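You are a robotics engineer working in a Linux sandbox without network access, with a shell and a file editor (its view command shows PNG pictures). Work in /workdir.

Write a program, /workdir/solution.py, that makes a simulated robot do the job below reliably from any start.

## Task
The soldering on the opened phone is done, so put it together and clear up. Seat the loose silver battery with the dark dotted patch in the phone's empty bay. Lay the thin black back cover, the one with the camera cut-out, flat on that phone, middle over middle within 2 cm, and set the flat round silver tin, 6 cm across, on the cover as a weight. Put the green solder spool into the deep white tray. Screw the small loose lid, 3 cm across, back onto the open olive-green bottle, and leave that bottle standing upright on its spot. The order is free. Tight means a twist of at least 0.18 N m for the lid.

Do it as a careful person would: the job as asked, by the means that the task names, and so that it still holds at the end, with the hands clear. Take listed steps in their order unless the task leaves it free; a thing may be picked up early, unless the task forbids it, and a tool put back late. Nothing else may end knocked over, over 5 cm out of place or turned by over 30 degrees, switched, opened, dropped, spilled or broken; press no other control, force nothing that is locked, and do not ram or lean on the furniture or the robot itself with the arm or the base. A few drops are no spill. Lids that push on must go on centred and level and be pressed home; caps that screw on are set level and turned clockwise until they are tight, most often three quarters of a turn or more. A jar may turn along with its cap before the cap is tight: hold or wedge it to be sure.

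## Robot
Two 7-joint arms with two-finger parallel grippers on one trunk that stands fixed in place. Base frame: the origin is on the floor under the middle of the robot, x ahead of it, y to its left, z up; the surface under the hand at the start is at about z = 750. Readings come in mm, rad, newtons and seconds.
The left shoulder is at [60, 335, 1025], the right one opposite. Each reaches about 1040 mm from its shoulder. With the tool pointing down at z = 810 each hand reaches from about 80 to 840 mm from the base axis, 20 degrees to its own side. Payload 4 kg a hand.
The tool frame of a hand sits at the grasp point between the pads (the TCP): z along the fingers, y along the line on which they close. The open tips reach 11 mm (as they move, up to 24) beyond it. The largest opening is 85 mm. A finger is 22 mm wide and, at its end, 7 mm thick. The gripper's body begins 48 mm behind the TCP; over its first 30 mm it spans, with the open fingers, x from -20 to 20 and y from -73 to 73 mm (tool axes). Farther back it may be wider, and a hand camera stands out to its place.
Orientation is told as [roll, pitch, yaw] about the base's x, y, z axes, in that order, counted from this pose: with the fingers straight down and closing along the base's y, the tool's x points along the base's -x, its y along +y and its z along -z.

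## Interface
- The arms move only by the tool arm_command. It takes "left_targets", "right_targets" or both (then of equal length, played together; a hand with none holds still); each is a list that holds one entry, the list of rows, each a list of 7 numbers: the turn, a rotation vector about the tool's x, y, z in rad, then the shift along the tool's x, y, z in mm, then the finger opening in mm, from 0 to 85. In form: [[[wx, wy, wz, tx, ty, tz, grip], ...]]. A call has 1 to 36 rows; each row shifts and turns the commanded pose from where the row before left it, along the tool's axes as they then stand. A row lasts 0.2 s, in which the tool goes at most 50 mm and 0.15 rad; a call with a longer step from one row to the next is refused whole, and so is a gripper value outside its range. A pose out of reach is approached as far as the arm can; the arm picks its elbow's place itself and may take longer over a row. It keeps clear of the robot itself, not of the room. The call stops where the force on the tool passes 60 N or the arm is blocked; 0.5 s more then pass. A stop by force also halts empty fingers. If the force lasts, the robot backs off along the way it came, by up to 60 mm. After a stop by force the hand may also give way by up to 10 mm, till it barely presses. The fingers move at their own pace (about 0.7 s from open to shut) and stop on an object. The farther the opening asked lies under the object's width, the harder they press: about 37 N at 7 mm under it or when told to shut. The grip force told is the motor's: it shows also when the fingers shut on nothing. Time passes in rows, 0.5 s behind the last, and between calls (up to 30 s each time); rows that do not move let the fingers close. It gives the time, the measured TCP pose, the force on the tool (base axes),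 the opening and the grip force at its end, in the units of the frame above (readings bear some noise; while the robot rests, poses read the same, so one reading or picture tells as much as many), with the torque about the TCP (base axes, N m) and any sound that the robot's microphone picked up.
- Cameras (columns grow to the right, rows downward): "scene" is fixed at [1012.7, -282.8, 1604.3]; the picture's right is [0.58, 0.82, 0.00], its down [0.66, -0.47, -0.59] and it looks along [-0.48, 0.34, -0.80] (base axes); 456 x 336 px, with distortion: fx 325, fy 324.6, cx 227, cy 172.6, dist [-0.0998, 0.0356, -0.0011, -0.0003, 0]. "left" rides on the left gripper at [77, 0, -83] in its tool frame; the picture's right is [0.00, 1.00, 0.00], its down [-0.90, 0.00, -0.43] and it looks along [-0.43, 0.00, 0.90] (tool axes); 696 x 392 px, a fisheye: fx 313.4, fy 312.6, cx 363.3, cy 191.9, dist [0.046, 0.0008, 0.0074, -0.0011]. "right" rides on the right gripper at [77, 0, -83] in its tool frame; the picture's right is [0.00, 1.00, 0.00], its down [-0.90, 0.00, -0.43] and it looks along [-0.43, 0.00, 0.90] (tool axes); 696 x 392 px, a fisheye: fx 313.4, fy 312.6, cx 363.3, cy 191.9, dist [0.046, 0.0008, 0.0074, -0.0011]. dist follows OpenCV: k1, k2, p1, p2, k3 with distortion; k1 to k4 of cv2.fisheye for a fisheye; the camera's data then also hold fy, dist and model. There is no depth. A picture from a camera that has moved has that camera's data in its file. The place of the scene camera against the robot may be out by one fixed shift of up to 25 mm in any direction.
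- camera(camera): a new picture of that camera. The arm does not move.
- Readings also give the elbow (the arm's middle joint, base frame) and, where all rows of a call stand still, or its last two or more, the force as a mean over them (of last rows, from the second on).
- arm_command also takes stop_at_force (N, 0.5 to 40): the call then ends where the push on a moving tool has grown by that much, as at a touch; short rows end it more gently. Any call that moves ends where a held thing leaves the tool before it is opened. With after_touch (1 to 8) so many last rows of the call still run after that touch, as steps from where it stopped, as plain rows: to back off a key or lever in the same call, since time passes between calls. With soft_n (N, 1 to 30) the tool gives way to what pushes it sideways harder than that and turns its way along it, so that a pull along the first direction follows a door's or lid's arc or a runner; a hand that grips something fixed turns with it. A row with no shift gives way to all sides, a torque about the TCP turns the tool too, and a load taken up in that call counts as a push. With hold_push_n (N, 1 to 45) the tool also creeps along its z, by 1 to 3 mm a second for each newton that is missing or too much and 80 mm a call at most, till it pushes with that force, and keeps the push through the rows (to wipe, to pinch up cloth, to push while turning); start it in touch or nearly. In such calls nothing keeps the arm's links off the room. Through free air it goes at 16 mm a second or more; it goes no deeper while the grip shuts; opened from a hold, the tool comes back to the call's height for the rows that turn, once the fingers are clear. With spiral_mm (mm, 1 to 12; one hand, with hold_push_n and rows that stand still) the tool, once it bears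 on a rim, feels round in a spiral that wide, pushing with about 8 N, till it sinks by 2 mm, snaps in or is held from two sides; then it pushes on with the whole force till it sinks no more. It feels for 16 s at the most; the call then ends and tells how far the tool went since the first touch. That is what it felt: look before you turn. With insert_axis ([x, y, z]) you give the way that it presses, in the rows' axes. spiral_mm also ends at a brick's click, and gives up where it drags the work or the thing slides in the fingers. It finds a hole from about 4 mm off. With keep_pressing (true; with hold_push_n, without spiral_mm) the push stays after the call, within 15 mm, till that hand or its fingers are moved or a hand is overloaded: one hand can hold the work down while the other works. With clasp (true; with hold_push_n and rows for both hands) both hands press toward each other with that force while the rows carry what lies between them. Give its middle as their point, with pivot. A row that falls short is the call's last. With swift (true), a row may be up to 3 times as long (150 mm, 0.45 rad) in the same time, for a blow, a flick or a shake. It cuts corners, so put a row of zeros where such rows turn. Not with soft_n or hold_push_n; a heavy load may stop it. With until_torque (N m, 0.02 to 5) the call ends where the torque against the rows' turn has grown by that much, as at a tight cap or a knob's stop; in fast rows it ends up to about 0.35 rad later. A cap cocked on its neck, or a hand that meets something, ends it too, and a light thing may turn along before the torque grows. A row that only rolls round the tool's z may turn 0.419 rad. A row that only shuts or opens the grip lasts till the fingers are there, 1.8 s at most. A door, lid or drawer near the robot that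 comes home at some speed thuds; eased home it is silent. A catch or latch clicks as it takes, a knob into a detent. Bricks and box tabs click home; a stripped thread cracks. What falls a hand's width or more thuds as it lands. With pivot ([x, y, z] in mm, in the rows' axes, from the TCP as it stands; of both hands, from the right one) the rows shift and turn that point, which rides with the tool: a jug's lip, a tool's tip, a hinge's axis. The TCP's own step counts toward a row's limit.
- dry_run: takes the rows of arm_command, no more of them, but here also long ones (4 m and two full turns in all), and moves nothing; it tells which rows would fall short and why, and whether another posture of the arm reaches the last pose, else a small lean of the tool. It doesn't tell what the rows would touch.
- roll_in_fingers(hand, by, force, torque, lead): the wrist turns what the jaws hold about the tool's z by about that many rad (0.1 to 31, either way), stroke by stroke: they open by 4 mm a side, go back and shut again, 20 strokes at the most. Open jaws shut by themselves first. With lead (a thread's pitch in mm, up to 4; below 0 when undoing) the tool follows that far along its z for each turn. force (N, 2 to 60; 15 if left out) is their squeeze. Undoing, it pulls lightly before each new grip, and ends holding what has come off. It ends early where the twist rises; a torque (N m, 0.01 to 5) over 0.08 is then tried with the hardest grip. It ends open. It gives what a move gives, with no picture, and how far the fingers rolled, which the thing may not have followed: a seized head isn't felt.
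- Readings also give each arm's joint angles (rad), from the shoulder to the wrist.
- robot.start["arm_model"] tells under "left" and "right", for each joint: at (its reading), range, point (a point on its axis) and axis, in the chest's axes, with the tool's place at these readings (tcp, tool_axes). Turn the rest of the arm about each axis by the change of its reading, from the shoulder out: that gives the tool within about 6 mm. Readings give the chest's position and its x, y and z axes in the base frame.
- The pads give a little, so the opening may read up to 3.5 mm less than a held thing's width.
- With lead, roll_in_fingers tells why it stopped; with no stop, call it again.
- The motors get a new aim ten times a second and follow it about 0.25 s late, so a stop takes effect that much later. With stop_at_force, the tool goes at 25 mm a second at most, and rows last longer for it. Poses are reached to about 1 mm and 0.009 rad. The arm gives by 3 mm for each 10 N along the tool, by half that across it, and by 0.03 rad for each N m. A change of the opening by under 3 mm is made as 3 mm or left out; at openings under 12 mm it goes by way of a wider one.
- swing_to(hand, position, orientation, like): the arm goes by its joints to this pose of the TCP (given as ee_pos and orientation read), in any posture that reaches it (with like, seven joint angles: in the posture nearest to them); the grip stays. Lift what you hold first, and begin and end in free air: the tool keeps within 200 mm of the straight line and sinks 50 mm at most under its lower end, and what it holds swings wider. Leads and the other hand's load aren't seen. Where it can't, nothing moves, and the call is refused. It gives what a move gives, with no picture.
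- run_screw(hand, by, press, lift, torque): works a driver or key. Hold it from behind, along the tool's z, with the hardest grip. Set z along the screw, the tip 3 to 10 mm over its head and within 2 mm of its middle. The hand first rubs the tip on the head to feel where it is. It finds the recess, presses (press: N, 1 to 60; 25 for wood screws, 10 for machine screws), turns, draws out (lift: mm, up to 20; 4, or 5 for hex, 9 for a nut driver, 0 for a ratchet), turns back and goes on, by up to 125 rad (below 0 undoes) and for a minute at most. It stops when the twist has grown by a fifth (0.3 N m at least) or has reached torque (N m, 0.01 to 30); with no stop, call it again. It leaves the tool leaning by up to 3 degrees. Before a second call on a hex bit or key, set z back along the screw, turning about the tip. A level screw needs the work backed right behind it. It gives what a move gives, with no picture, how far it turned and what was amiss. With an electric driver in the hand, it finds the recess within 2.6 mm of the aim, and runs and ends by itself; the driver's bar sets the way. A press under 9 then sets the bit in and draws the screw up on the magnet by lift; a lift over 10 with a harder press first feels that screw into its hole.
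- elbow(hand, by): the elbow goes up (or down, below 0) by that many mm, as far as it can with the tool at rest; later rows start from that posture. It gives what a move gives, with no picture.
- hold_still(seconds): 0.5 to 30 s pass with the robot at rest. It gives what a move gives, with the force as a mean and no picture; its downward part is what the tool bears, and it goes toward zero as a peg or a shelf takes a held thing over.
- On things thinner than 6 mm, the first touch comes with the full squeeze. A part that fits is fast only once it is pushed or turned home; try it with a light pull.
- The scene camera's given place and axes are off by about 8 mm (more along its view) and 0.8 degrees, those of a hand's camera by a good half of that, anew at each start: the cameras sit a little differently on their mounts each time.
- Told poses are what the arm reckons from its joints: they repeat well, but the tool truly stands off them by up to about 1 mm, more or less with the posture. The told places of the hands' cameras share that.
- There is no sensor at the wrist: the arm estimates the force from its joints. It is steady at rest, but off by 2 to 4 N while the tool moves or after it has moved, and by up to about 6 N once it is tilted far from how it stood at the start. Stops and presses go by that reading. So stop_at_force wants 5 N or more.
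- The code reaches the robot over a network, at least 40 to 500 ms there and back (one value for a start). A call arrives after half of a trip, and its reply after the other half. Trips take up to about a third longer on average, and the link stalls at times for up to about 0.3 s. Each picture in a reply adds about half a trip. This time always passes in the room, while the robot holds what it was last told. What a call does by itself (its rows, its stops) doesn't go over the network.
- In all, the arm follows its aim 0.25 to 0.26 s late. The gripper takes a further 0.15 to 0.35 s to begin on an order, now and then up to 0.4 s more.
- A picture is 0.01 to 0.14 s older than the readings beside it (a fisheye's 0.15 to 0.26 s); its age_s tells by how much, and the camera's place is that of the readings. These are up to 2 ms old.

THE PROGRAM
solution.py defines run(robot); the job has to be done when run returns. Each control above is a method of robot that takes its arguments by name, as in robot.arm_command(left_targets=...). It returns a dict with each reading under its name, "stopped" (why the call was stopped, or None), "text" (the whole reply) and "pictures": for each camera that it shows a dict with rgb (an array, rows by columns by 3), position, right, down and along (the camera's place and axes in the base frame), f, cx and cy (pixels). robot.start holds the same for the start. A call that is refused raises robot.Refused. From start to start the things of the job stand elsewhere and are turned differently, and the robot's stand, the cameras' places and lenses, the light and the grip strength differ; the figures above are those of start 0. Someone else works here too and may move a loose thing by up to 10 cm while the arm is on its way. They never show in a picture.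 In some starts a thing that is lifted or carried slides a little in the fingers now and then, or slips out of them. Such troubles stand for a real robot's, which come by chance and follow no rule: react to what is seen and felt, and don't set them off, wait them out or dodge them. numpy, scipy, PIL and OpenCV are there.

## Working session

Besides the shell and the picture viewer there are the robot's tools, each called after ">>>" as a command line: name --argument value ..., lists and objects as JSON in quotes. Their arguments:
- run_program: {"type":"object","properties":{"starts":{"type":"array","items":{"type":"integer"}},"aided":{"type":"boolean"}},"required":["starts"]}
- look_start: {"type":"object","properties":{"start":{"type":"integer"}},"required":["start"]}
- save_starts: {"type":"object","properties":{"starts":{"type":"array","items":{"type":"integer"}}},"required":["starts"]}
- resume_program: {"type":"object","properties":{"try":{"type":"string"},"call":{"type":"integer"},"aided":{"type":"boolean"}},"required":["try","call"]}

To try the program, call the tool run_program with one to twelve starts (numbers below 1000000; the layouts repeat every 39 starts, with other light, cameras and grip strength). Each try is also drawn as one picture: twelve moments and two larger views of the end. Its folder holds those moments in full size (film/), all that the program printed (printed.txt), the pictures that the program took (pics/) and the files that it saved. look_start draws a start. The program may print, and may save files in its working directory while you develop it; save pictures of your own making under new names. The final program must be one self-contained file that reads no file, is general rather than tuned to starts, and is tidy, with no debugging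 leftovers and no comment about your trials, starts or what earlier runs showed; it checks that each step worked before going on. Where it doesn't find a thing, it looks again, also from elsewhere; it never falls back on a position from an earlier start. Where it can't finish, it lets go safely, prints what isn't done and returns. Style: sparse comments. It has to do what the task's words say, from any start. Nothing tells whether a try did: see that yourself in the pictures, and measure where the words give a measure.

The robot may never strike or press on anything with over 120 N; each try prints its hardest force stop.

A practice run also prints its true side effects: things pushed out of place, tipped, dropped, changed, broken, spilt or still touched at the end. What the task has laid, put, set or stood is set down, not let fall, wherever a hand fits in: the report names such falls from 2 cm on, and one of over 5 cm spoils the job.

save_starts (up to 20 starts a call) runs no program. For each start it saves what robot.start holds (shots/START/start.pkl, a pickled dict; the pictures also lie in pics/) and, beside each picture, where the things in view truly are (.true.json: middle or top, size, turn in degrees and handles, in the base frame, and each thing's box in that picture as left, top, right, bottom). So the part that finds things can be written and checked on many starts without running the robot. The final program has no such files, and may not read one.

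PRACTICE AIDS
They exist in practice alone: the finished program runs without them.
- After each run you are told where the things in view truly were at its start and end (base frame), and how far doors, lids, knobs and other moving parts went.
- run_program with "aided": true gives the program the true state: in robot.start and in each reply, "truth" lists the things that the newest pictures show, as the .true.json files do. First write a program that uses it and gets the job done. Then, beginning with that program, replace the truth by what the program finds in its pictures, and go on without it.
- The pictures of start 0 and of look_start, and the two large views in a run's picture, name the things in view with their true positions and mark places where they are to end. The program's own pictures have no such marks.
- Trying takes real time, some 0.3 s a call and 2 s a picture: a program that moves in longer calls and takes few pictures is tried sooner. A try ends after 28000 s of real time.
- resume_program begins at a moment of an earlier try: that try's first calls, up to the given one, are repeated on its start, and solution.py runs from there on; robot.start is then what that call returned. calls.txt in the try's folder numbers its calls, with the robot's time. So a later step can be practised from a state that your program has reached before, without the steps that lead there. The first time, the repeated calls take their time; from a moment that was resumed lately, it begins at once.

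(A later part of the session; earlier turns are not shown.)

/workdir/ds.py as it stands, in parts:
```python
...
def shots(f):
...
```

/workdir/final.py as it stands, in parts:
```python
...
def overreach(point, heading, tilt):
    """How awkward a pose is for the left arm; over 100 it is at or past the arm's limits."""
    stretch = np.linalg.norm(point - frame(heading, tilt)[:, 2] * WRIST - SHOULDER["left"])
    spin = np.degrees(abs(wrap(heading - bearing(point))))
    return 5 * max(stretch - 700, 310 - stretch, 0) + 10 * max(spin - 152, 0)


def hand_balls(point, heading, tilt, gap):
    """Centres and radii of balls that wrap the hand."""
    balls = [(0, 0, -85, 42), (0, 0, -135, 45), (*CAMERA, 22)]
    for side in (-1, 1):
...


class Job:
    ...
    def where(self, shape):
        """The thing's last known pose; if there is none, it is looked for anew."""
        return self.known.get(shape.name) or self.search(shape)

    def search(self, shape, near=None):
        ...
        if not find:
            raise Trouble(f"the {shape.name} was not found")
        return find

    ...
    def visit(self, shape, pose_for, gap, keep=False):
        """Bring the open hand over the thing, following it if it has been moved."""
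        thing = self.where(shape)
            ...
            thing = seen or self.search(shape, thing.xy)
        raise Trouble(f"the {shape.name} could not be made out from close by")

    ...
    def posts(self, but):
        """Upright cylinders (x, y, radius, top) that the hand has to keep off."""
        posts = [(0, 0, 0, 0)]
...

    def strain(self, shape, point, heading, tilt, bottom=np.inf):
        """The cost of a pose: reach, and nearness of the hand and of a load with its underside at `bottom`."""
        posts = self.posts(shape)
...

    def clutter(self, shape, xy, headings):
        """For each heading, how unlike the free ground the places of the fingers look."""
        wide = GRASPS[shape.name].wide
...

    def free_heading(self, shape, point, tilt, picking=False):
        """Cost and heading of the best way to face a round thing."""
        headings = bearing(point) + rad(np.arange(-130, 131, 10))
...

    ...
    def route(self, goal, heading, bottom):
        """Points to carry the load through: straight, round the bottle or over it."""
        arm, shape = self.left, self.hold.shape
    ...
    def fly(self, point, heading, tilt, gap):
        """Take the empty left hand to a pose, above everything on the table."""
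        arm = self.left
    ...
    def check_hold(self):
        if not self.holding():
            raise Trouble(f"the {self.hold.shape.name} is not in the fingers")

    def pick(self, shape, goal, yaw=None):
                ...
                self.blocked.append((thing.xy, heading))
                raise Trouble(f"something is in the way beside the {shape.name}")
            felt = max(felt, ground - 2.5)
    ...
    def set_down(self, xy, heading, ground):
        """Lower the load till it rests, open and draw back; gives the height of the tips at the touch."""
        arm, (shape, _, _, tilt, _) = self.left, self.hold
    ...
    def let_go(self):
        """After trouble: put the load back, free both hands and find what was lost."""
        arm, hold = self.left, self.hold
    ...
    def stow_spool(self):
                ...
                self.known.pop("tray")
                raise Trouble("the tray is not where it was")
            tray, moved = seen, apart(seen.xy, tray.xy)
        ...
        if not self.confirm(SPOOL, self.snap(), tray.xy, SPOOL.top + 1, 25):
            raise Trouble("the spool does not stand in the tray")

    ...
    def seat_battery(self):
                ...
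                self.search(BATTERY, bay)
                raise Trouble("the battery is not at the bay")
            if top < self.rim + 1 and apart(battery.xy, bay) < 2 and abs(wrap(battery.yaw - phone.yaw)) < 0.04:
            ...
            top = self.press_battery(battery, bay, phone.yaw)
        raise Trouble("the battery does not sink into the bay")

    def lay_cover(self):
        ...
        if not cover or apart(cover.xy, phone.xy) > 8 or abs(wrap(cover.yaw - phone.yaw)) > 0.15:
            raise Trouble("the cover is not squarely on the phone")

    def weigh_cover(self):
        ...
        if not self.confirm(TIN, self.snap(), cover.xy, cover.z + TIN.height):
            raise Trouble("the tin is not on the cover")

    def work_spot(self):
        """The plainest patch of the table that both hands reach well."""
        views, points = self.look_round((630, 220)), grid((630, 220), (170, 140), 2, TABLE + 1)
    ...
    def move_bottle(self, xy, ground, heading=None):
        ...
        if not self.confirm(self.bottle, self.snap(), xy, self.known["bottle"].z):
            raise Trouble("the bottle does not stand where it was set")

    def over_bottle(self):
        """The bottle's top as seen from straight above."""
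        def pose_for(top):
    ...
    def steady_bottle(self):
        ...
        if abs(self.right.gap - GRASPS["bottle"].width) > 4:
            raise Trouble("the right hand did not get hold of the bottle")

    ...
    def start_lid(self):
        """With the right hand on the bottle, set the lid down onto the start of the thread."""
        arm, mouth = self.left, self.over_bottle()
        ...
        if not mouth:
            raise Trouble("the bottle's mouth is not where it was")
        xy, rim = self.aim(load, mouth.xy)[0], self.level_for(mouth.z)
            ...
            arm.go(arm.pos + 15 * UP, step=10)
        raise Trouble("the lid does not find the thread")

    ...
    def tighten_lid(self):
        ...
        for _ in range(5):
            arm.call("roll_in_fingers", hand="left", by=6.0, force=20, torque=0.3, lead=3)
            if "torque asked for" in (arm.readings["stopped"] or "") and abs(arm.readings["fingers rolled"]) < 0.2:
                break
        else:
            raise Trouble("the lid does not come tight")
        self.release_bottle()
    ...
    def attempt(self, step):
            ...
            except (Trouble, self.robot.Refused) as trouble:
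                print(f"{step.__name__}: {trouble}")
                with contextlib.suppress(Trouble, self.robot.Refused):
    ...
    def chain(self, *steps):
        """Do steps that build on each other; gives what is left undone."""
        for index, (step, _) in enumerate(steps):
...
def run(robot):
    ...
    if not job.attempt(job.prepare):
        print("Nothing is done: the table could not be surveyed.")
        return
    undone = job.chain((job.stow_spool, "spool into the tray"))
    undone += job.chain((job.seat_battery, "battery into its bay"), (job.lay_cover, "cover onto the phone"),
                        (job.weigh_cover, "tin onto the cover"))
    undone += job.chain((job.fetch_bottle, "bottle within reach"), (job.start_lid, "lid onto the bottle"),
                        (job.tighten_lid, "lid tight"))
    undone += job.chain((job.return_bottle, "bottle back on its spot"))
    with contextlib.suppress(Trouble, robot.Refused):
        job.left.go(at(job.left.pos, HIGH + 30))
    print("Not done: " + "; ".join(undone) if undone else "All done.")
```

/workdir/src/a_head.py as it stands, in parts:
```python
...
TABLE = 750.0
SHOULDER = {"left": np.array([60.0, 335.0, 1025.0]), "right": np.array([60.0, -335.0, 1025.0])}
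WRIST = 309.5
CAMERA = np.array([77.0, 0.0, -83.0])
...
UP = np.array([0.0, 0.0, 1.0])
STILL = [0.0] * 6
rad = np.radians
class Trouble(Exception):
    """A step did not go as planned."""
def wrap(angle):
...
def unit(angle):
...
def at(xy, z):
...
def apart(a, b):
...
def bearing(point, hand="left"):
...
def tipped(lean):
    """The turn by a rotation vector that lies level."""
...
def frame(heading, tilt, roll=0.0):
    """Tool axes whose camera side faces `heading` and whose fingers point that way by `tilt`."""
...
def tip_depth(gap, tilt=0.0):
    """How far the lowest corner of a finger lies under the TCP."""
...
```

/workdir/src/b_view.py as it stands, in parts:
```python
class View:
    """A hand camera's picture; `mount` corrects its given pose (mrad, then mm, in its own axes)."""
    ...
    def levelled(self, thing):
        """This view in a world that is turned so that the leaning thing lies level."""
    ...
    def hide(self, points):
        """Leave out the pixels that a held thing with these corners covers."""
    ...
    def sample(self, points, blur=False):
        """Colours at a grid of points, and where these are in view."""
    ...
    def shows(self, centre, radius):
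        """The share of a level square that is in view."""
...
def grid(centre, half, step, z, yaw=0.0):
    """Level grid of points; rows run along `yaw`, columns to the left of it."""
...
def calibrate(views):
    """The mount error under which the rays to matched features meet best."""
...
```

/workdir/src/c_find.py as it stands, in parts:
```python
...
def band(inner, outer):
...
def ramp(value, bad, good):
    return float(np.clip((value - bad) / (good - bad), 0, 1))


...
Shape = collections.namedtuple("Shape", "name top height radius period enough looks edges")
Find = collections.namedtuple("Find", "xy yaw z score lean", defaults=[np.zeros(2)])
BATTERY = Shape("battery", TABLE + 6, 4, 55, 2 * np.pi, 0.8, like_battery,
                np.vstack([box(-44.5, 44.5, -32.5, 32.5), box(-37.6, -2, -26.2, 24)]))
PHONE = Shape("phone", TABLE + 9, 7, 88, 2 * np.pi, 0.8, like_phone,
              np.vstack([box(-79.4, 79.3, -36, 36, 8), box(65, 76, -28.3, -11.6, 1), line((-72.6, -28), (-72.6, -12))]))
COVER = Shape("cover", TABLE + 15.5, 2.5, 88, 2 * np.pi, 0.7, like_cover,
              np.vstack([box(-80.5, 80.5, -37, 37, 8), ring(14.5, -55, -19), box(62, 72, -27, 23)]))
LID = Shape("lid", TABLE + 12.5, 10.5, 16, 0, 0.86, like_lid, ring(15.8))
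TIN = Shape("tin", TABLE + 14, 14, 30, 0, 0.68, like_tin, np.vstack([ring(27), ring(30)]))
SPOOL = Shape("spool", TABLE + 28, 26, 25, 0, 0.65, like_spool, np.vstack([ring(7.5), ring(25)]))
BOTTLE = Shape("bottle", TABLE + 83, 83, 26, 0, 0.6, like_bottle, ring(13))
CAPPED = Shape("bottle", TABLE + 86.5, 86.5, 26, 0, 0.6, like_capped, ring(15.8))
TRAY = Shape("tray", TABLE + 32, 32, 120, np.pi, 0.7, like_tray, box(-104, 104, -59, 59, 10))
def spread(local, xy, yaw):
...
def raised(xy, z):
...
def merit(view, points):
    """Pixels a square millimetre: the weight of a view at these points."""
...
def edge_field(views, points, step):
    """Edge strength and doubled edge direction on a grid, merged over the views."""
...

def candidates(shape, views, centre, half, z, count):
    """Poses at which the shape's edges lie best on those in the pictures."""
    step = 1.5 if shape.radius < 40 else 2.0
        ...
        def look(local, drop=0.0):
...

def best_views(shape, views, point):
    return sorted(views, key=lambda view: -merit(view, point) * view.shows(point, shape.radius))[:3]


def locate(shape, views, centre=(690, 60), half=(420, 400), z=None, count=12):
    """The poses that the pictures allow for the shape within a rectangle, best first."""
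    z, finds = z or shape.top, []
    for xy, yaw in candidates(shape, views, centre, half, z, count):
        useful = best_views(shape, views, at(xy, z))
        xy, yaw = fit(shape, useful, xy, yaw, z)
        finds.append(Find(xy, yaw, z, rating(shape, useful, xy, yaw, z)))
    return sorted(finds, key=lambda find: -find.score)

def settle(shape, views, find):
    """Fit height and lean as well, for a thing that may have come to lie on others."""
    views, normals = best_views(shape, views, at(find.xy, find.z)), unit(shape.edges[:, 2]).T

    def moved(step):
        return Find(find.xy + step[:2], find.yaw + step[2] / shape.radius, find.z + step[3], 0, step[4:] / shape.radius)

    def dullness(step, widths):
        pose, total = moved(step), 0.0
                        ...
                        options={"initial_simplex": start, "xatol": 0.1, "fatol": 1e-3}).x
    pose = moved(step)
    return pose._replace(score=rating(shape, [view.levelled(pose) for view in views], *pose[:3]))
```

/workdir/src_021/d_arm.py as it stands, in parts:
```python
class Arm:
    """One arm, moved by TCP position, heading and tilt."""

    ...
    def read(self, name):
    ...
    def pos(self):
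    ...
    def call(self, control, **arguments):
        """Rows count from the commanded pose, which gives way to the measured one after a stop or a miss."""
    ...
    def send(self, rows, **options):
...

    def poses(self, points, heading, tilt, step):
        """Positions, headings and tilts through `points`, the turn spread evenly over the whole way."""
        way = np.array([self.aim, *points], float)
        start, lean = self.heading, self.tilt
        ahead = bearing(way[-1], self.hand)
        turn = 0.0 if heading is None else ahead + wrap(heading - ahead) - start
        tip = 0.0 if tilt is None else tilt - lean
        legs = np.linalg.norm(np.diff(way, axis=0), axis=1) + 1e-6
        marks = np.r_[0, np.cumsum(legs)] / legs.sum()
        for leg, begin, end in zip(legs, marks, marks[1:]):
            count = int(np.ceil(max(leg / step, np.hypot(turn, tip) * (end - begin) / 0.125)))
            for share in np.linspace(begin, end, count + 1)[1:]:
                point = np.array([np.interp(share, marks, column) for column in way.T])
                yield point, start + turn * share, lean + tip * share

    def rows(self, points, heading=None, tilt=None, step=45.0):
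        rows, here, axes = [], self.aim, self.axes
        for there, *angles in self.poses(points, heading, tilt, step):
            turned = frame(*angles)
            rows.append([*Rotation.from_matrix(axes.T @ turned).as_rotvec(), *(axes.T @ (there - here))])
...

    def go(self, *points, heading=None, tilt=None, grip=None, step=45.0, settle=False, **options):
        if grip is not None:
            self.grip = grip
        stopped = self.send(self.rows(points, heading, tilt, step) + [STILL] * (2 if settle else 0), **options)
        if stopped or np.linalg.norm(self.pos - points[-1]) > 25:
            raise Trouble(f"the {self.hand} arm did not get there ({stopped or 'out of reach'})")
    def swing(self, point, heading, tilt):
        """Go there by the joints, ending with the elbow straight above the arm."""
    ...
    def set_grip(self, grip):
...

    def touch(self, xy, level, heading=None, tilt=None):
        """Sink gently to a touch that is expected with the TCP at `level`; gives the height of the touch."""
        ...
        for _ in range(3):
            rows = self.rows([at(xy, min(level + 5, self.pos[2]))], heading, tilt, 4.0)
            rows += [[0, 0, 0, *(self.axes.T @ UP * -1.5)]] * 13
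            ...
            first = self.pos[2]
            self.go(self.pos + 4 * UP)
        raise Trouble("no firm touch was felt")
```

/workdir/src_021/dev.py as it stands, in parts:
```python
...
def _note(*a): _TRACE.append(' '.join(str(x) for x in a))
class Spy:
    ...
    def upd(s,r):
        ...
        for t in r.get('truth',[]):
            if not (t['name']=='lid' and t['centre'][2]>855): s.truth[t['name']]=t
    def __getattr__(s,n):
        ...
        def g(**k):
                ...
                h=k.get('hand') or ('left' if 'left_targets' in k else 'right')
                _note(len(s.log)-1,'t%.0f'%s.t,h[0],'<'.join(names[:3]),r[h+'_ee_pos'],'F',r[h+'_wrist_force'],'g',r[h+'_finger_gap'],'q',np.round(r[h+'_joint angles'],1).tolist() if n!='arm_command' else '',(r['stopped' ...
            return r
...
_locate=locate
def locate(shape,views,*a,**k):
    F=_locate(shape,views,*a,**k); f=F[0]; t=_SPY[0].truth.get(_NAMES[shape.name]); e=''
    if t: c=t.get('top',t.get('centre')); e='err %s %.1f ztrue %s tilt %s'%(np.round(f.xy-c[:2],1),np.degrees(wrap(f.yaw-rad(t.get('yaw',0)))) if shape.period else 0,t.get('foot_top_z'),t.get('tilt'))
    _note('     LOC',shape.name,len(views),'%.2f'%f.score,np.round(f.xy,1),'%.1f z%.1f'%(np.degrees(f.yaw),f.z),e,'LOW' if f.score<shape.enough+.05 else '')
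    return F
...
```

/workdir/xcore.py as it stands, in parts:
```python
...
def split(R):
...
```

View /workdir/v/a.png

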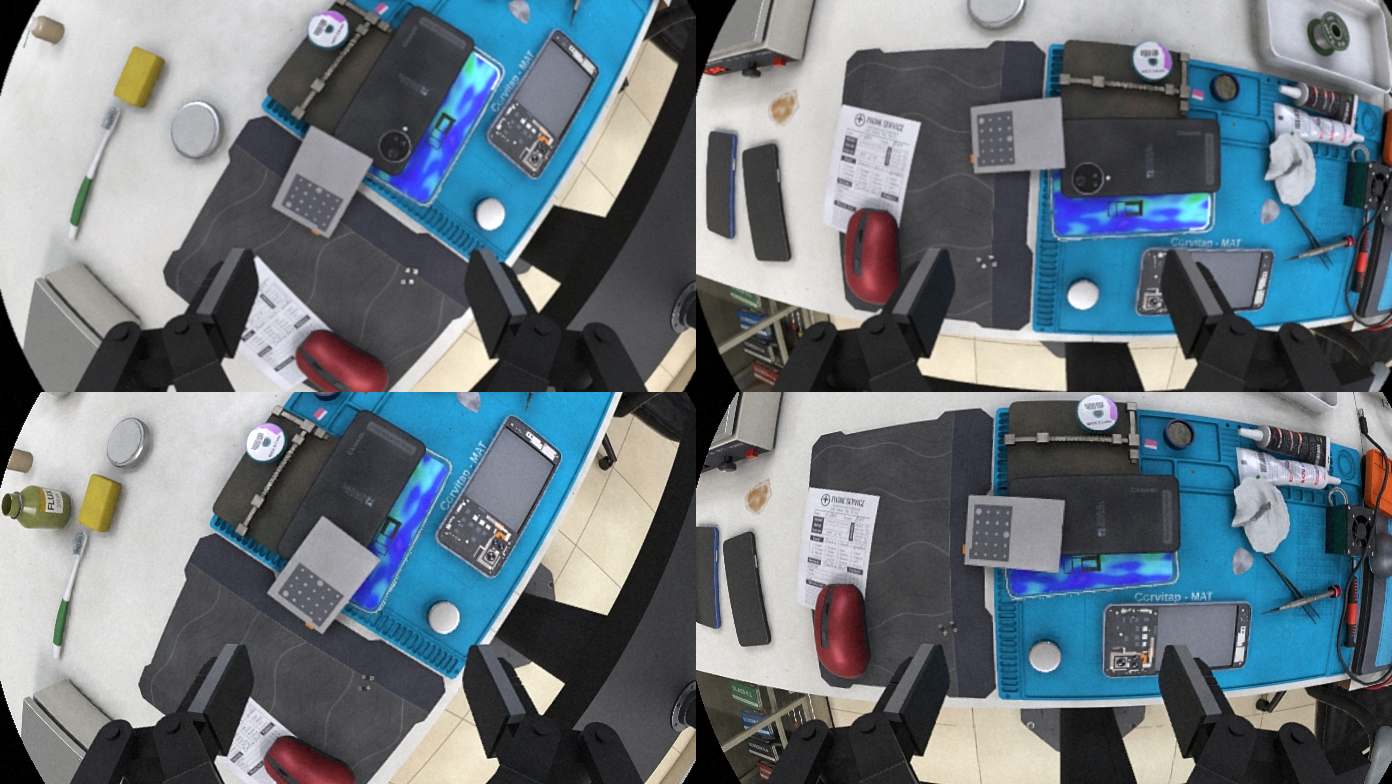

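```bash
cd /workdir && python - <<'E'
p='src/c_find.py'; s=open(p).read()
s=s.replace('''    views, normals = best_views(shape, views, at(find.xy, find.z)), unit(shape.edges[:, 2]).T

    def moved(step):
        return Find(find.xy + step[:2], find.yaw + step[2] / shape.radius, find.z + step[3], 0, step[4:] / shape.radius)
''','''    views, normals = best_views(shape, views, at(find.xy, find.z)), unit(shape.edges[:, 2]).T
    turn = 1 / shape.radius if shape.period else 0

    def moved(step):
        return Find(find.xy + step[:2], find.yaw + step[2] * turn, find.z + step[3], 0, step[4:] * turn)
''')
s=s.replace('''    pose = moved(step)
    return pose._replace''','''    step[4:] *= np.linalg.norm(step[4:]) * turn > 0.04
    pose = moved(step)
    return pose._replace''')
open(p,'w').write(s)

p='src/d_arm.py'; s=open(p).read()
s=s.replace('''    def poses(self, points, heading, tilt, step):
        """Positions, headings and tilts through `points`, the turn spread evenly over the whole way."""
        way = np.array([self.aim, *points], float)
        start, lean = self.heading, self.tilt
        ahead = bearing(way[-1], self.hand)
        turn = 0.0 if heading is None else ahead + wrap(heading - ahead) - start
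        tip = 0.0 if tilt is None else tilt - lean
        legs = np.linalg.norm(np.diff(way, axis=0), axis=1) + 1e-6
        marks = np.r_[0, np.cumsum(legs)] / legs.sum()
        for leg, begin, end in zip(legs, marks, marks[1:]):
            count = int(np.ceil(max(leg / step, np.hypot(turn, tip) * (end - begin) / 0.125)))
            for share in np.linspace(begin, end, count + 1)[1:]:
                point = np.array([np.interp(share, marks, column) for column in way.T])
                yield point, start + turn * share, lean + tip * share

    def rows(self, points, heading=None, tilt=None, step=45.0):
        rows, here, axes = [], self.aim, self.axes
        for there, *angles in self.poses(points, heading, tilt, step):
''','''    def poses(self, points, step, heading=None, tilt=None, roll=0.0):
        """Positions and angles through `points`, the turn spread evenly over the whole way."""
        way = np.array([self.aim, *points], float)
        start, ahead = np.array([self.heading, self.tilt, -np.arcsin(self.axes[2, 1])]), bearing(way[-1], self.hand)
        heading = start[0] if heading is None else ahead + wrap(heading - ahead)
        turn = [heading, start[1] if tilt is None else tilt, roll] - start
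        legs = np.linalg.norm(np.diff(way, axis=0), axis=1) + 1e-6
        marks = np.r_[0, np.cumsum(legs)] / legs.sum()
        for leg, begin, end in zip(legs, marks, marks[1:]):
            count = int(np.ceil(max(leg / step, np.linalg.norm(turn) * (end - begin) / 0.125)))
            for share in np.linspace(begin, end, count + 1)[1:]:
                yield np.array([np.interp(share, marks, column) for column in way.T]), start + turn * share

    def rows(self, points, step, *goal):
        rows, here, axes = [], self.aim, self.axes
        for there, angles in self.poses(points, step, *goal):
''')
s=s.replace('''    def go(self, *points, heading=None, tilt=None, grip=None, step=45.0, settle=False, **options):
        if grip is not None:
            self.grip = grip
        stopped = self.send(self.rows(points, heading, tilt, step) + [STILL] * (2 if settle else 0), **options)
''','''    def go(self, *points, angles=(), grip=None, step=45.0, pause=False, **options):
        if grip is not None:
            self.grip = grip
        stopped = self.send(self.rows(points, step, *angles) + [STILL] * (2 if pause else 0), **options)
''')
s=s.replace("def touch(self, xy, level, heading=None, tilt=None):","def touch(self, xy, level, angles=()):")
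s=s.replace("self.rows([at(xy, min(level + 5, self.pos[2]))], heading, tilt, 4.0)","self.rows([at(xy, min(level + 5, self.pos[2]))], 4.0, *angles)")
s=s.replace("self.go(self.pos + 4 * UP)","self.go(self.pos + 4 * UP, angles=angles)")
s=s.replace('"""One arm, moved by TCP position, heading and tilt."""','"""One arm, moved by TCP position and the angles heading, tilt and roll."""')
open(p,'w').write(s)
E
cat > src/e_job.py <<'E'


# Finger openings in mm; spare: the tips' height over the table; tilt: the least one, in degrees.
Grasp = collections.namedtuple("Grasp", "width wide shut spare tilt")
Hold = collections.namedtuple("Hold", "shape yaw tilt depth")
GRASPS = {"battery": Grasp(65, 75, 56, -0.4, 0), "cover": Grasp(74, 84, 70, 0.2, 0), "lid": Grasp(31.5, 48, 0, 2, 0),
          "tin": Grasp(60, 78, 45, 1.5, 20), "spool": Grasp(50, 68, 35, 3, 20), "bottle": Grasp(51.5, 85, 30, 20, 50)}
# The point looked at, heading, tilt and distance.
SURVEY = [((510, 220), -140, 15, 290), ((450, -10), -45, 3, 280), ((760, -120), -35, 32, 330),
          ((850, 80), -15, 42, 330), ((790, 280), 0, 30, 330), ((540, 140), 65, 22, 290)]
HIGH = TABLE + 145
CARRY = TABLE + 44
BAY = 18.7
# Half the turn of a stroke on the lid; within it the left hand stays clear of the right one's camera.
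SWEEP = rad(46)


def viewpoint(xy, heading, tilt, distance):
    axes = frame(heading, tilt)
    return at(xy, TABLE) - axes @ (np.array([-0.33, 0, 0.944]) * distance + CAMERA)


def overreach(point, heading, tilt):
    """How awkward a pose is for the left arm; over 100 it is at or past the arm's limits."""
    stretch = np.linalg.norm(point - frame(heading, tilt)[:, 2] * WRIST - SHOULDER["left"])
    spin = np.degrees(abs(wrap(heading - bearing(point))))
    return 5 * max(stretch - 700, 310 - stretch, 0) + 10 * max(spin - 152, 0)


def hand_balls(point, heading, tilt, gap):
    """Centres and radii of balls that wrap the hand."""
    balls = [(0, 0, -85, 42), (0, 0, -135, 45), (81, 0, -93, 20)]
    for side in (-1, 1):
        balls += [(0, side * (gap / 2 + 3), 6, 12), (0, side * (gap / 2 + 8), -22, 17), (0, side * 50, -58, 24)]
    balls = np.array(balls)
    return point + balls[:, :3] @ frame(heading, tilt).T, balls[:, 3]


def workable(xy):
    """Whether both hands reach a bottle there well."""
    reach = np.linalg.norm(xy[..., :2] - SHOULDER["left"][:2], axis=-1)
    return (reach > 470) & (reach < 680) & (xy[..., 1] > 140) & (xy[..., 1] < 300)


def aligned(thing, xy, yaw, shift, turn):
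    return apart(thing.xy, xy) < shift and abs(wrap(thing.yaw - yaw)) < turn


class Job:
    def __init__(self, robot):
        self.robot = robot
        readings = dict(robot.start)
        self.left, self.right = Arm(robot, "left", readings), Arm(robot, "right", readings)
        self.mount, self.white = np.zeros(6), np.ones(3)
        self.shots, self.overview, self.blocked = [], [], []
        self.known, self.homes = {}, {}
        self.hold = self.rim = None
        self.bottle, self.turned = BOTTLE, 0.0

    # Looking

    def snap(self, keep=False):
        shot = self.robot.camera(camera="left")["pictures"]["left"], self.left.gap
        if keep:
            self.shots.append(shot)
        return View(*shot, self.mount, self.white)

    def recalibrate(self):
        self.mount = calibrate([View(*shot) for shot in self.shots])
        return [View(*shot, self.mount, self.white) for shot in self.shots]

    def survey(self, offset=0.0):
        views = []
        for xy, heading, tilt, distance in SURVEY:
            heading, tilt = rad(heading + offset), rad(tilt)
            self.fly(viewpoint(xy, heading, tilt, distance), heading, tilt, 85)
            views.append(self.snap(keep=not self.overview))
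        return views

    def prepare(self):
        self.right.go(self.right.pos + [0, 60, 20], grip=30)
        self.park_right()
        xy, heading, tilt, distance = SURVEY[0]
        self.left.swing(viewpoint(xy, rad(heading), rad(tilt), distance) + 60 * UP, rad(heading), rad(tilt))
        table = [view.sample(grid((860, 120), (90, 200), 5, TABLE)) for view in self.survey()]
        self.white = np.median(np.concatenate([colours[seen] for colours, seen in table]), axis=0)
        self.overview = self.recalibrate()
        for shape in (BOTTLE, TRAY, SPOOL, PHONE, BATTERY, COVER, TIN, LID):
            self.note(shape, locate(shape, self.overview))

    def note(self, shape, find, least=None):
        """Keep and give a find that is good enough."""
        if find.score < (least or shape.enough):
            return None
        self.known[shape.name] = find
        return find

    def confirm(self, shape, view, expected, half=14):
        """The thing's pose if the view shows it close to the expected one."""
        find = locate(shape, [view.levelled(expected)], expected.xy, (half, half), expected.z)
        return self.note(shape, find._replace(lean=expected.lean), 0.85 * shape.enough)

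    def look_round(self, xy):
        views = []
        for side in (-1, 1):
            heading, point = bearing(xy) - 0.5 * side, xy + 65 * side * unit(bearing(xy) + np.pi / 2)
            tilt = min(rad(np.arange(5, 65, 5)),
                       key=lambda t: overreach(viewpoint(point, heading, t, 280), heading, t) + 20 * abs(t - 0.35))
            self.fly(viewpoint(point, heading, tilt, 280), heading, tilt, 85)
            views.append(self.snap())
        return views

    def where(self, shape):
        """The thing's last known pose; if there is none, it is looked for anew."""
        return self.known.get(shape.name) or self.search(shape)

    def search(self, shape, near=None):
        """Look for a thing that may lie anywhere, also on others: first round `near`, then all over."""
        def spot(views, *area):
            finds = [settle(shape, views, locate(shape, views, *area, z=TABLE + shape.height + rise))
                     for rise in (1, 9, 17)]
            return self.note(shape, max(finds, key=lambda find: find.score))

        self.known.pop(shape.name, None)
        find = near is not None and spot(self.look_round(near), near, (170, 170))
        for offset in (20, -20):
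            find = find or spot(self.survey(offset))
        if not find:
            raise Trouble(f"the {shape.name} was not found")
        return find

    def visit(self, shape, pose_for, gap, keep=False):
        """Bring the open hand over the thing, following it if it has been moved."""
        thing = self.where(shape)
        for _ in range(3):
            point, heading, tilt = pose_for(thing)
            self.fly(point - 70 * frame(heading, tilt)[:, 2], heading, tilt, gap)
            seen = self.confirm(shape, self.snap(keep), thing)
            turn = wrap(seen.yaw - thing.yaw) if seen and shape.period else 0.0
            if seen and abs(turn) < 0.2:
                return seen, wrap(heading + turn), tilt
            thing = seen or self.search(shape, thing.xy)
        raise Trouble(f"the {shape.name} could not be made out from close by")

    # Choosing poses and ways

    def posts(self, but):
        """Upright cylinders (x, y, radius, top) that the hand has to keep off."""
        posts = [(0, 0, 0, 0)]
        if "bottle" in self.known and but.name != "bottle":
            posts += [(*self.known["bottle"].xy, 26, TABLE + 66), (*self.known["bottle"].xy, 16, TABLE + 88)]
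        if "tray" in self.known:
            tray = self.known["tray"]
            posts += [(*xy, 3, tray.z) for xy in spread(TRAY.edges[::3], tray.xy, tray.yaw)]
        return np.array(posts)

    def strain(self, shape, point, heading, tilt, bottom=np.inf):
        """The cost of a pose: reach, and nearness of the hand and of a load with its underside at `bottom`."""
        posts = self.posts(shape)
        centres, radii = hand_balls(point, heading, tilt, GRASPS[shape.name].wide)
        level = np.maximum(np.linalg.norm(centres[:, None, :2] - posts[:, :2], axis=2) - posts[:, 2], 0)
        room = (np.hypot(level, np.maximum(centres[:, 2:] - posts[:, 3], 0)) - radii[:, None]).min()
        for x, y, radius, _ in posts[posts[:, 3] > bottom - 5]:
            room = min(room, apart(point, (x, y)) - radius - shape.radius - 8)
        return overreach(point, heading, tilt) + 8 * max(14 - room, 0)

    def clutter(self, shape, xy, headings):
        """For each heading, how unlike the free ground the places of the fingers look."""
        wide = GRASPS[shape.name].wide
        around = band(wide / 2 + 2, wide / 2 + 24)
        points = raised(around + xy, TABLE + 4)
        odd = np.ones(len(points))
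        for view in best_views(self.overview, at(xy, TABLE), wide)[:2]:
            colours, seen = view.sample(points[None])
            change = np.sqrt(colours[0]) - np.median(np.sqrt(colours[0]), axis=0)
            odd = np.minimum(odd, np.where(seen[0], 0.5 * abs(change.mean(axis=1)) + 2 * np.ptp(change, axis=1), 1))
        weights = np.sin(np.arctan2(around[:, 1], around[:, 0]) - np.array(headings)[:, None]) ** 10
        return 300 * (weights @ odd) / weights.sum(axis=1)

    def free_heading(self, shape, point, tilt, picking=False):
        """Cost and heading of the best way to face a round thing."""
        headings = bearing(point) + rad(np.arange(-130, 131, 10))
        costs = np.array([self.strain(shape, point, h, tilt) + 12 * abs(h - bearing(point)) for h in headings])
        if picking:
            costs += self.clutter(shape, point[:2], headings)
            for xy, heading in self.blocked:
                costs += 80 * (apart(xy, point) < 20) * np.cos(headings - heading) ** 8
        return costs.min(), headings[costs.argmin()]

    def grasp_pose(self, shape, thing, goal):
        """The pose for taking the thing that also allows setting it down at `goal`."""
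        grasp, options = GRASPS[shape.name], []
        for tilt in rad(np.arange(grasp.tilt, 71, 4)):
            rise = grasp.spare + tip_depth(grasp.width, tilt) - shape.height
            here, there = at(thing.xy, thing.z + rise), at(goal.xy, goal.z + rise)
            if shape.period:
                for heading, signed in itertools.product((thing.yaw, thing.yaw + np.pi), (tilt, -tilt)):
                    end = heading + goal.yaw - thing.yaw
                    cost = self.strain(shape, here, heading, signed) + self.strain(shape, there, end, signed)
                    turn = abs(wrap(heading - bearing(here)) - wrap(end - bearing(there)))
                    options.append((cost + 3 * turn + 300 * tilt, here, heading, signed))
            else:
                cost, heading = self.free_heading(shape, here, tilt, picking=True)
                options.append((cost + self.free_heading(shape, there, tilt)[0] + 100 * tilt, here, heading, tilt))
        return min(options, key=lambda option: option[0])[1:]

    def heading_for(self, goal):
        """The heading with which to set the load down at `goal`."""
        if self.hold.shape.period:
            return goal.yaw - self.hold.yaw
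        return self.free_heading(self.hold.shape, at(goal.xy, goal.z + self.hold.depth), self.hold.tilt)[1]

    def route(self, goal, heading, bottom):
        """Points to carry the load through: straight, round the bottle or over it."""
        arm, shape = self.left, self.hold.shape
        routes = [[goal], [at(arm.pos, goal[2] + 60), goal + 60 * UP, goal]]
        if "bottle" in self.known:
            for radius, angle in itertools.product((110, 150), rad(np.arange(0, 360, 30))):
                via = self.known["bottle"].xy + radius * unit(angle)
                if via[0] < max(arm.pos[0], goal[0]):
                    routes.append([at(via, goal[2]), goal])

        def cost(points):
            worst = max(self.strain(shape, point, *angles[:2], bottom + point[2] - goal[2])
                        for point, angles in arm.poses(points, 20, heading))
            return worst + 0.3 * np.linalg.norm(np.diff([arm.pos, *points], axis=0), axis=1).sum()

        return min(routes, key=cost)

    # Moving

    def park_right(self):
        self.right.swing([730, -190, 1240], rad(12), rad(62))

    def fly(self, point, heading, tilt, gap):
        """Take the empty left hand to a pose, above everything on the table."""
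        arm = self.left
        if apart(arm.pos, point) > 30 or abs(wrap(heading - arm.heading)) + abs(tilt - arm.tilt) > 0.3:
            if arm.pos[2] < HIGH - 10:
                arm.go(at(arm.pos, HIGH))
            above = at(point, max(point[2], HIGH))
            try:
                arm.go(above, angles=(heading, tilt), grip=gap)
            except Trouble:
                arm.swing(above + 40 * UP, heading, tilt)
        arm.go(point, angles=(heading, tilt), grip=gap, pause=True)

    def holding(self):
        return self.hold is not None and abs(self.left.gap - GRASPS[self.hold.shape.name].width) < 3.5

    def check_hold(self):
        if not self.holding():
            raise Trouble(f"the {self.hold.shape.name} is not in the fingers")

    def pick(self, shape, goal):
        """Take a thing that is to go to `goal`; for a low one the fingers first feel for the ground."""
        arm, grasp = self.left, GRASPS[shape.name]
        thing, heading, tilt = self.visit(shape, lambda seen: self.grasp_pose(shape, seen, goal), grasp.wide)
        self.homes.setdefault(shape.name, thing)
        ground, rise = thing.z - shape.height, grasp.spare + tip_depth(grasp.width, tilt)
        angles = heading, tilt - thing.lean @ unit(heading + np.pi / 2), thing.lean @ unit(heading)
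        xy = thing.xy + (rise - shape.height) * tipped(thing.lean)[:2, 2]
        if grasp.spare > 10:
            arm.go(at(xy, ground + rise), angles=angles, step=5, stop_at_force=8)
        else:
            depth = tip_depth(arm.gap, tilt)
            arm.go(at(xy, thing.z + depth + 8), angles=angles, step=20)
            felt = arm.touch(xy, ground + depth, angles) - depth
            if felt > ground + max(3.2, shape.height / 2):
                self.blocked.append((thing.xy, heading))
                self.known.pop(shape.name)
                raise Trouble(f"something is in the way beside the {shape.name}")
            arm.go(at(xy, max(felt, ground - 2.5) + rise), angles=angles)
        arm.set_grip(grasp.shut)
        self.hold = Hold(shape, thing.yaw - heading, tilt, arm.pos[2] - thing.z)
        self.check_hold()

    def carry(self, xy, heading, bottom=CARRY):
        arm, level = self.left, bottom + self.hold.shape.height + self.hold.depth
        arm.go(at(arm.pos, level), step=15)
        self.check_hold()
        arm.go(*self.route(at(xy, level), heading, bottom), angles=(heading, self.hold.tilt), step=30, pause=True)
        self.check_hold()

    def look_past(self):
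        """A view without the load, and how far ahead of the TCP that lies; its turn in the fingers is noted."""
        arm, shape, view = self.left, self.hold.shape, self.snap()
        load, ahead = Find(arm.pos[:2], arm.heading + self.hold.yaw, arm.pos[2] - self.hold.depth), 0.0
        if shape.period:
            seen = locate(shape, [view], load.xy, (14, 14), load.z)
            if seen.score > 0.6 and abs(wrap(seen.yaw - load.yaw)) < 0.1:
                load, ahead = seen, (seen.xy - load.xy) @ unit(arm.heading)
                self.hold = self.hold._replace(yaw=seen.yaw - arm.heading)
        outline = spread(shape.edges[:, :2] + 3 * unit(shape.edges[:, 2]).T, load.xy, load.yaw)
        view.hide(np.vstack([raised(outline, load.z - drop) for drop in (0, shape.height)]))
        return view, ahead

    def set_down(self, goal, ahead=0.0):
        """Lower the load till it rests, open and draw back; gives the height of the tips at the touch."""
        arm, (shape, _, tilt, depth) = self.left, self.hold
        grasp, heading = GRASPS[shape.name], self.heading_for(goal) if shape.period else arm.heading
        xy = goal.xy - ahead * unit(heading)
        arm.go(at(xy, min(arm.pos[2], goal.z + depth + 30)), angles=(heading, tilt), step=20)
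        level = arm.touch(xy, goal.z + depth, (heading, tilt))
        self.check_hold()
        self.known[shape.name], self.hold = goal, None
        arm.set_grip(min(grasp.width + 8, grasp.wide))
        self.draw_back(grasp.wide)
        return level - tip_depth(grasp.width, tilt)

    def draw_back(self, gap):
        arm = self.left
        arm.go(arm.pos + 14 * UP, arm.pos - 70 * arm.axes[:, 2], step=20)
        arm.go(arm.pos, grip=gap, pause=True)

    def check_place(self, shape, goal, half=14):
        """Where the thing is that was just set down at `goal`."""
        return self.confirm(shape, self.snap(), goal, half) or self.search(shape, goal.xy)

    def nudge(self, thing, goal, rub=0):
        """Press on a flat thing and draw it to `goal`, rubbing it round by `rub` there; gives the height of its top."""
        arm, depth = self.left, tip_depth(20)
        heading = min((thing.yaw, thing.yaw + np.pi), key=lambda h: abs(wrap(h - arm.heading)))
        if apart(arm.pos, thing.xy) > 30 or arm.pos[2] > HIGH:
            self.fly(at(thing.xy, thing.z + 70), heading, 0.0, 20)
        arm.go(at(thing.xy, thing.z + depth + 14), angles=(heading, 0.0), grip=20)
        level = arm.touch(thing.xy, thing.z + depth) - 4
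        arm.go(at(thing.xy, level), at(goal.xy, level), angles=(heading + wrap(goal.yaw - thing.yaw),), step=2)
        if rub:
            star = [goal.xy + rub * out * unit(goal.yaw + angle) for angle in rad([0, 90, 180, 270]) for out in (1, 0)]
            arm.go(*[at(xy, level) for xy in star], step=2.1)
        arm.go(at(goal.xy, level + 20))
        top = arm.touch(goal.xy, goal.z + depth - 2) - depth
        self.draw_back(85)
        return top

    def let_go(self):
        """After trouble: put the load back, free both hands and find what was lost."""
        arm, hold = self.left, self.hold
        with contextlib.suppress(Trouble):
            self.release_bottle()
        if self.holding():
            try:
                home = self.homes[hold.shape.name]
                self.carry(home.xy, self.heading_for(home))
                self.set_down(home)
                return
            except Trouble:
                if self.holding():
                    arm.touch(arm.pos, TABLE + hold.shape.height + hold.depth)
        self.hold = None
        arm.set_grip(min(85, max(arm.gap + 10, GRASPS[hold.shape.name].wide if hold else 0)))
        if arm.pos[2] < HIGH:
            self.draw_back(85)
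        if hold:
            self.search(hold.shape, arm.pos[:2])

    # The steps

    def in_tray(self, spool):
        tray = self.where(TRAY)
        return (abs(spread((spool.xy - tray.xy)[None], (0, 0), -tray.yaw)) < (80, 36)).all() and spool.z < tray.z + 6

    def stow_spool(self):
        tray = self.where(TRAY)
        if self.in_tray(self.where(SPOOL)):
            return
        goal = Find(tray.xy, 0.0, TABLE + 3 + SPOOL.height)
        self.pick(SPOOL, goal)
        for _ in range(3):
            heading = self.heading_for(goal)
            self.carry(goal.xy - 70 * unit(heading), heading)
            view = self.look_past()[0]
            tray = self.confirm(TRAY, view, tray, 120)
            if not tray:
                self.known.pop("tray")
                raise Trouble("the tray is not where it was")
            goal, moved = goal._replace(xy=tray.xy), apart(goal.xy, tray.xy)
            if moved < 15:
                break
        self.carry(goal.xy, heading)
        self.set_down(goal)
        if not self.in_tray(self.check_place(SPOOL, goal, 25)):
            raise Trouble("the spool does not stand in the tray")

    def inspect_phone(self):
        def pose_for(phone):
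            heading = min((phone.yaw, phone.yaw + np.pi), key=lambda h: abs(wrap(h - bearing(phone.xy))))
            return at(phone.xy, phone.z), heading, 0.0

        keep = len(self.shots) <= len(SURVEY)
        phone = self.visit(PHONE, pose_for, 85, keep)[0]
        return keep and self.confirm(PHONE, self.recalibrate()[-1], phone) or phone

    def lay(self, shape, goal):
        self.pick(shape, goal)
        self.carry(goal.xy, self.heading_for(goal))
        return self.set_down(goal, self.look_past()[1])

    def seat_battery(self):
        phone, top = self.inspect_phone(), np.inf
        bay = Find(phone.xy + BAY * unit(phone.yaw), phone.yaw, phone.z)
        if self.rim is None or not aligned(self.where(BATTERY), bay.xy, bay.yaw, 25, 0.3):
            self.rim = np.clip(self.lay(BATTERY, bay._replace(z=phone.z + 4)), phone.z - 1, phone.z + 2)
        for _ in range(5):
            view = self.snap()
            phone = self.confirm(PHONE, view, phone) or self.search(PHONE, phone.xy)
            bay = Find(phone.xy + BAY * unit(phone.yaw), phone.yaw, phone.z)
            battery = self.confirm(BATTERY, view, bay, 30) or self.search(BATTERY, bay.xy)
            if not aligned(battery, bay.xy, bay.yaw, 25, 0.3):
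                raise Trouble("the battery is not at the bay")
            if top < self.rim + 1 and aligned(battery, bay.xy, bay.yaw, 2, 0.04):
                return
            top = self.nudge(battery, bay, rub=4)
        raise Trouble("the battery does not sink into the bay")

    def lay_cover(self):
        phone, cover = self.known["phone"], self.where(COVER)
        goal = Find(phone.xy, phone.yaw, phone.z + COVER.height)
        if not aligned(cover, goal.xy, goal.yaw, 30, 0.5):
            if abs(self.lay(COVER, goal) - self.rim) > 4.5:
                self.homes["cover"] = self.homes["cover"]
            cover = self.check_place(COVER, goal, 25)
        for _ in range(3):
            if aligned(cover, goal.xy, goal.yaw, 8, 0.12):
                return
            if not aligned(cover, goal.xy, goal.yaw, 30, 0.5):
                break
            self.nudge(cover, goal)
            cover = self.check_place(COVER, goal, 25)
        raise Trouble("the cover is not squarely on the phone")

    def weigh_cover(self):
        self.lay_cover()
        phone, cover = self.known["phone"], self.known["cover"]
        goal = Find(cover.xy, 0.0, cover.z + TIN.height)
        self.pick(TIN, goal)
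        heading = self.heading_for(goal)
        self.carry(goal.xy - 45 * unit(heading), heading)
        cover = self.confirm(COVER, self.look_past()[0], cover, 30)
        if not cover or not aligned(cover, phone.xy, phone.yaw, 12, 0.2):
            self.known.pop("cover")
            raise Trouble("the cover has shifted")
        self.carry(goal.xy, heading)
        self.set_down(goal)
        if apart(self.check_place(TIN, goal).xy, goal.xy) > 14:
            raise Trouble("the tin is not on the cover")

    def work_spot(self):
        """The plainest patch of the table that both hands reach well."""
        views, points = self.look_round(np.array([630, 220])), grid((630, 220), (170, 140), 2, TABLE + 1)
        field, weights = edge_field(views, points, 2)
        busy = np.where(weights > 0.01, np.linalg.norm(field, axis=2) ** 2, 1).astype(np.float32)
        disc = cv2.getStructuringElement(cv2.MORPH_ELLIPSE, (45, 45)).astype(np.float32)
        cost = cv2.filter2D(busy, -1, disc / disc.sum()) + 0.0001 * np.linalg.norm(points[..., :2] - (640, 210), axis=2)
        cost[~workable(points)] = np.inf
        return points[np.unravel_index(cost.argmin(), cost.shape)][:2]

    def move_bottle(self, xy):
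        goal = Find(xy, 0.0, self.bottle.top)
        self.pick(self.bottle, goal)
        self.carry(xy, self.heading_for(goal), CARRY - 4)
        self.set_down(goal)
        if apart(self.check_place(self.bottle, goal).xy, xy) > 12:
            raise Trouble("the bottle does not stand where it was set")

    def beside_bottle(self, distance):
        """A place and heading from which the left hand faces the bottle across the right hand's way."""
        xy = self.known["bottle"].xy
        heading = bearing(xy, "right") - np.pi / 2
        return xy - distance * unit(heading), heading

    def over_bottle(self):
        """The bottle's top as seen from straight above."""
        def pose_for(top):
            xy, heading = self.beside_bottle(55)
            return at(xy, top.z - 20), heading, 0.0

        return self.visit(self.bottle, pose_for, 50)[0]

    def fetch_bottle(self):
        if not (workable(self.where(BOTTLE).xy) and workable(self.over_bottle().xy)):
            self.move_bottle(self.work_spot())

    def steady_bottle(self):
        xy = self.known["bottle"].xy
        angles = bearing(xy, "right"), rad(75)
        axis = frame(*angles)[:, 2]
        point = at(xy, TABLE + 44) - 9 * axis
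        self.right.swing(point - 100 * axis + 130 * UP, *angles)
        self.right.go(point - 70 * axis, angles=angles, grip=85)
        self.right.go(point, step=15)
        self.right.set_grip(30)
        if abs(self.right.gap - GRASPS["bottle"].width) > 4:
            raise Trouble("the right hand did not get hold of the bottle")

    def release_bottle(self):
        left, right = self.left, self.right
        if right.pos[2] > HIGH + 100:
            return
        if not self.holding():
            left.set_grip(max(left.gap + 4, 50))
        try:
            left.go(at(left.pos, HIGH + 10), step=15)
            left.go(at(self.beside_bottle(150)[0], HIGH + 10))
        finally:
            right.set_grip(85)
            back = right.aim - 75 * right.axes[:, 2]
            right.go(back, back + 130 * UP, step=25)
            self.park_right()

    def start_lid(self):
        """With the right hand on the bottle, set the lid down onto the start of the thread."""
        self.fetch_bottle()
        arm, mouth = self.left, self.known["bottle"]
        self.pick(LID, mouth)
        rim = mouth.z + LID.height + self.hold.depth
        self.carry(*self.beside_bottle(150))
        arm.go(at(arm.aim, rim + 35))
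        self.steady_bottle()
        arm.go(at(self.beside_bottle(55)[0], rim + 35), step=30, pause=True)
        mouth = self.confirm(BOTTLE, self.look_past()[0], mouth)
        if not mouth:
            raise Trouble("the bottle's mouth is not where it was")
        arm.go(at(mouth.xy, rim + 35), angles=(bearing(mouth.xy, "right") + SWEEP,))
        for shift in ((0, 0), (3, 0), (-3, 0), (0, 3), (0, -3)):
            arm.go(at(mouth.xy + shift, rim + 12), step=20)
            self.check_hold()
            first = arm.touch(mouth.xy + shift, rim - 3)
            arm.send([STILL] * 3, hold_push_n=10, spiral_mm=5)
            print(round(rim, 1), first, arm.pos, arm.readings["text"].split("chest axes")[1][70:])
            self.check_hold()
            if arm.pos[2] < max(first - 2.5, rim - 3.3):
                self.hold, self.bottle = None, CAPPED
                self.known["bottle"] = mouth._replace(z=mouth.z + 3.5)
                return
            arm.go(arm.pos + 15 * UP, step=10)
        raise Trouble("the lid does not find the thread")

    def tighten_lid(self):
        arm = self.left
        gripped = self.right.pos[2] < HIGH
        top = self.known["bottle"] if gripped else self.over_bottle()
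        start = bearing(top.xy, "right") + SWEEP, 0.0
        if not gripped:
            xy, heading = self.beside_bottle(150)
            self.fly(at(xy, HIGH), heading, 0.0, 46)
            self.steady_bottle()
            arm.go(at(top.xy, HIGH), angles=start)
        for stroke in range(9):
            if stroke or not gripped:
                arm.go(at(top.xy, top.z + 15), angles=start, grip=46, step=10)
            stopped = arm.call("roll_in_fingers", hand="left", by=2 * SWEEP, force=20, torque=0.3, lead=3) or ""
            self.turned += arm.readings["fingers rolled"]
            if "torque asked for" in stopped and arm.readings["fingers rolled"] < 0.2:
                self.release_bottle()
                return
        raise Trouble("the lid does not come tight")

    def return_bottle(self):
        home = self.homes.get("bottle")
        if home and apart(self.where(self.bottle).xy, home.xy) > 12:
            self.move_bottle(home.xy)

    def attempt(self, step):
        for _ in range(6):
            try:
                step()
                return True
            except (Trouble, self.robot.Refused) as trouble:
                print(f"{step.__name__}: {trouble}")
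                with contextlib.suppress(Trouble, self.robot.Refused):
                    self.let_go()
        return False

    def chain(self, *steps):
        """Do steps that build on each other; gives what is left undone."""
        for index, (step, _) in enumerate(steps):
            if not self.attempt(step):
                return [aim for _, aim in steps[index:]]
        return []


def run(robot):
    job = Job(robot)
    if not job.attempt(job.prepare):
        print("Nothing is done: the table could not be surveyed.")
        return
    undone = job.chain((job.stow_spool, "spool into the tray"))
    undone += job.chain((job.seat_battery, "battery into its bay"), (job.lay_cover, "cover onto the phone"),
                        (job.weigh_cover, "tin onto the cover"))
    undone += job.chain((job.start_lid, "lid onto the bottle"), (job.tighten_lid, "lid tight"))
    undone += job.chain((job.return_bottle, "bottle back on its spot"))
    with contextlib.suppress(Trouble, robot.Refused):
        job.left.go(at(job.left.pos, HIGH + 30))
    print("Not done: " + "; ".join(undone) if undone else "All done.")
E
python - <<'E'
p='/workdir/src/c_find.py'; s=open(p).read()
s=s.replace('''defaults=[np.zeros(2)])''','''defaults=[1.0, np.zeros(2)])''')
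s=s.replace('''def best_views(shape, views, point):
    return sorted(views, key=lambda view: -merit(view, point) * view.shows(point, shape.radius))[:3]''','''def best_views(views, point, radius):
    return sorted(views, key=lambda view: -merit(view, point) * view.shows(point, radius))[:3]''')
s=s.replace("best_views(shape, views, at(xy, z))","best_views(views, at(xy, z), shape.radius)").replace("best_views(shape, views, at(find.xy, find.z))","best_views(views, at(find.xy, find.z), shape.radius)")
s=s.replace('''z=None, count=12):
    """The poses that the pictures allow for the shape within a rectangle, best first."""''','''z=None):
    """The level pose within a rectangle that the pictures bear out best."""''').replace("centre, half, z, count):\n        useful","centre, half, z, 12):\n        useful").replace("return sorted(finds, key=lambda find: -find.score)","return max(finds, key=lambda find: find.score)")
open(p,'w').write(s)
p='/workdir/src/e_job.py'; s=open(p).read()
s=s.replace('''            if abs(self.lay(COVER, goal) - self.rim) > 4.5:
                self.homes["cover"] = self.homes["cover"]
''','''            print("cover", self.lay(COVER, goal), self.rim)
''')
open(p,'w').write(s)
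p='/workdir/src/dev.py'; s=open(p).read()
s=s.replace('''def locate(shape,views,*a,**k):
    F=_locate(shape,views,*a,**k); f=F[0]; t=''','''_settle=settle
def settle(shape,views,f): return _rep(shape,views,_settle(shape,views,f),'SET')
def locate(shape,views,*a,**k): return _rep(shape,views,_locate(shape,views,*a,**k),'LOC')
def _rep(shape,views,f,tag):
    t=''').replace("_note('     LOC',","_note('     '+tag,").replace("e,'LOW' if","np.round(np.degrees(f.lean)) if f.lean.any() else '',e,'LOW' if").replace("    return F\n","    return f\n")
s=s.replace("if not (t['name']=='lid' and t['centre'][2]>855)","if not (t['name']=='lid' and t['centre'][0]>900)")
open(p,'w').write(s)
E
cd /workdir; sh mk.sh; grep -n "'lid'" -r runs/021_start0/pics/*.json | head -2; python - <<'E'
import pickle
L=pickle.load(open('/workdir/runs/021_start0/log.pkl','rb'))
print({(t['name'],tuple(t['centre'])) for n,k,r in L[:30] for t in r.get('truth',[]) if t['name']=='lid'})
E
```

```text
1126 ../final.py
{('lid', (360.0, 100.0, 758.0)), ('lid', (950.0, 100.0, 860.0))}
```

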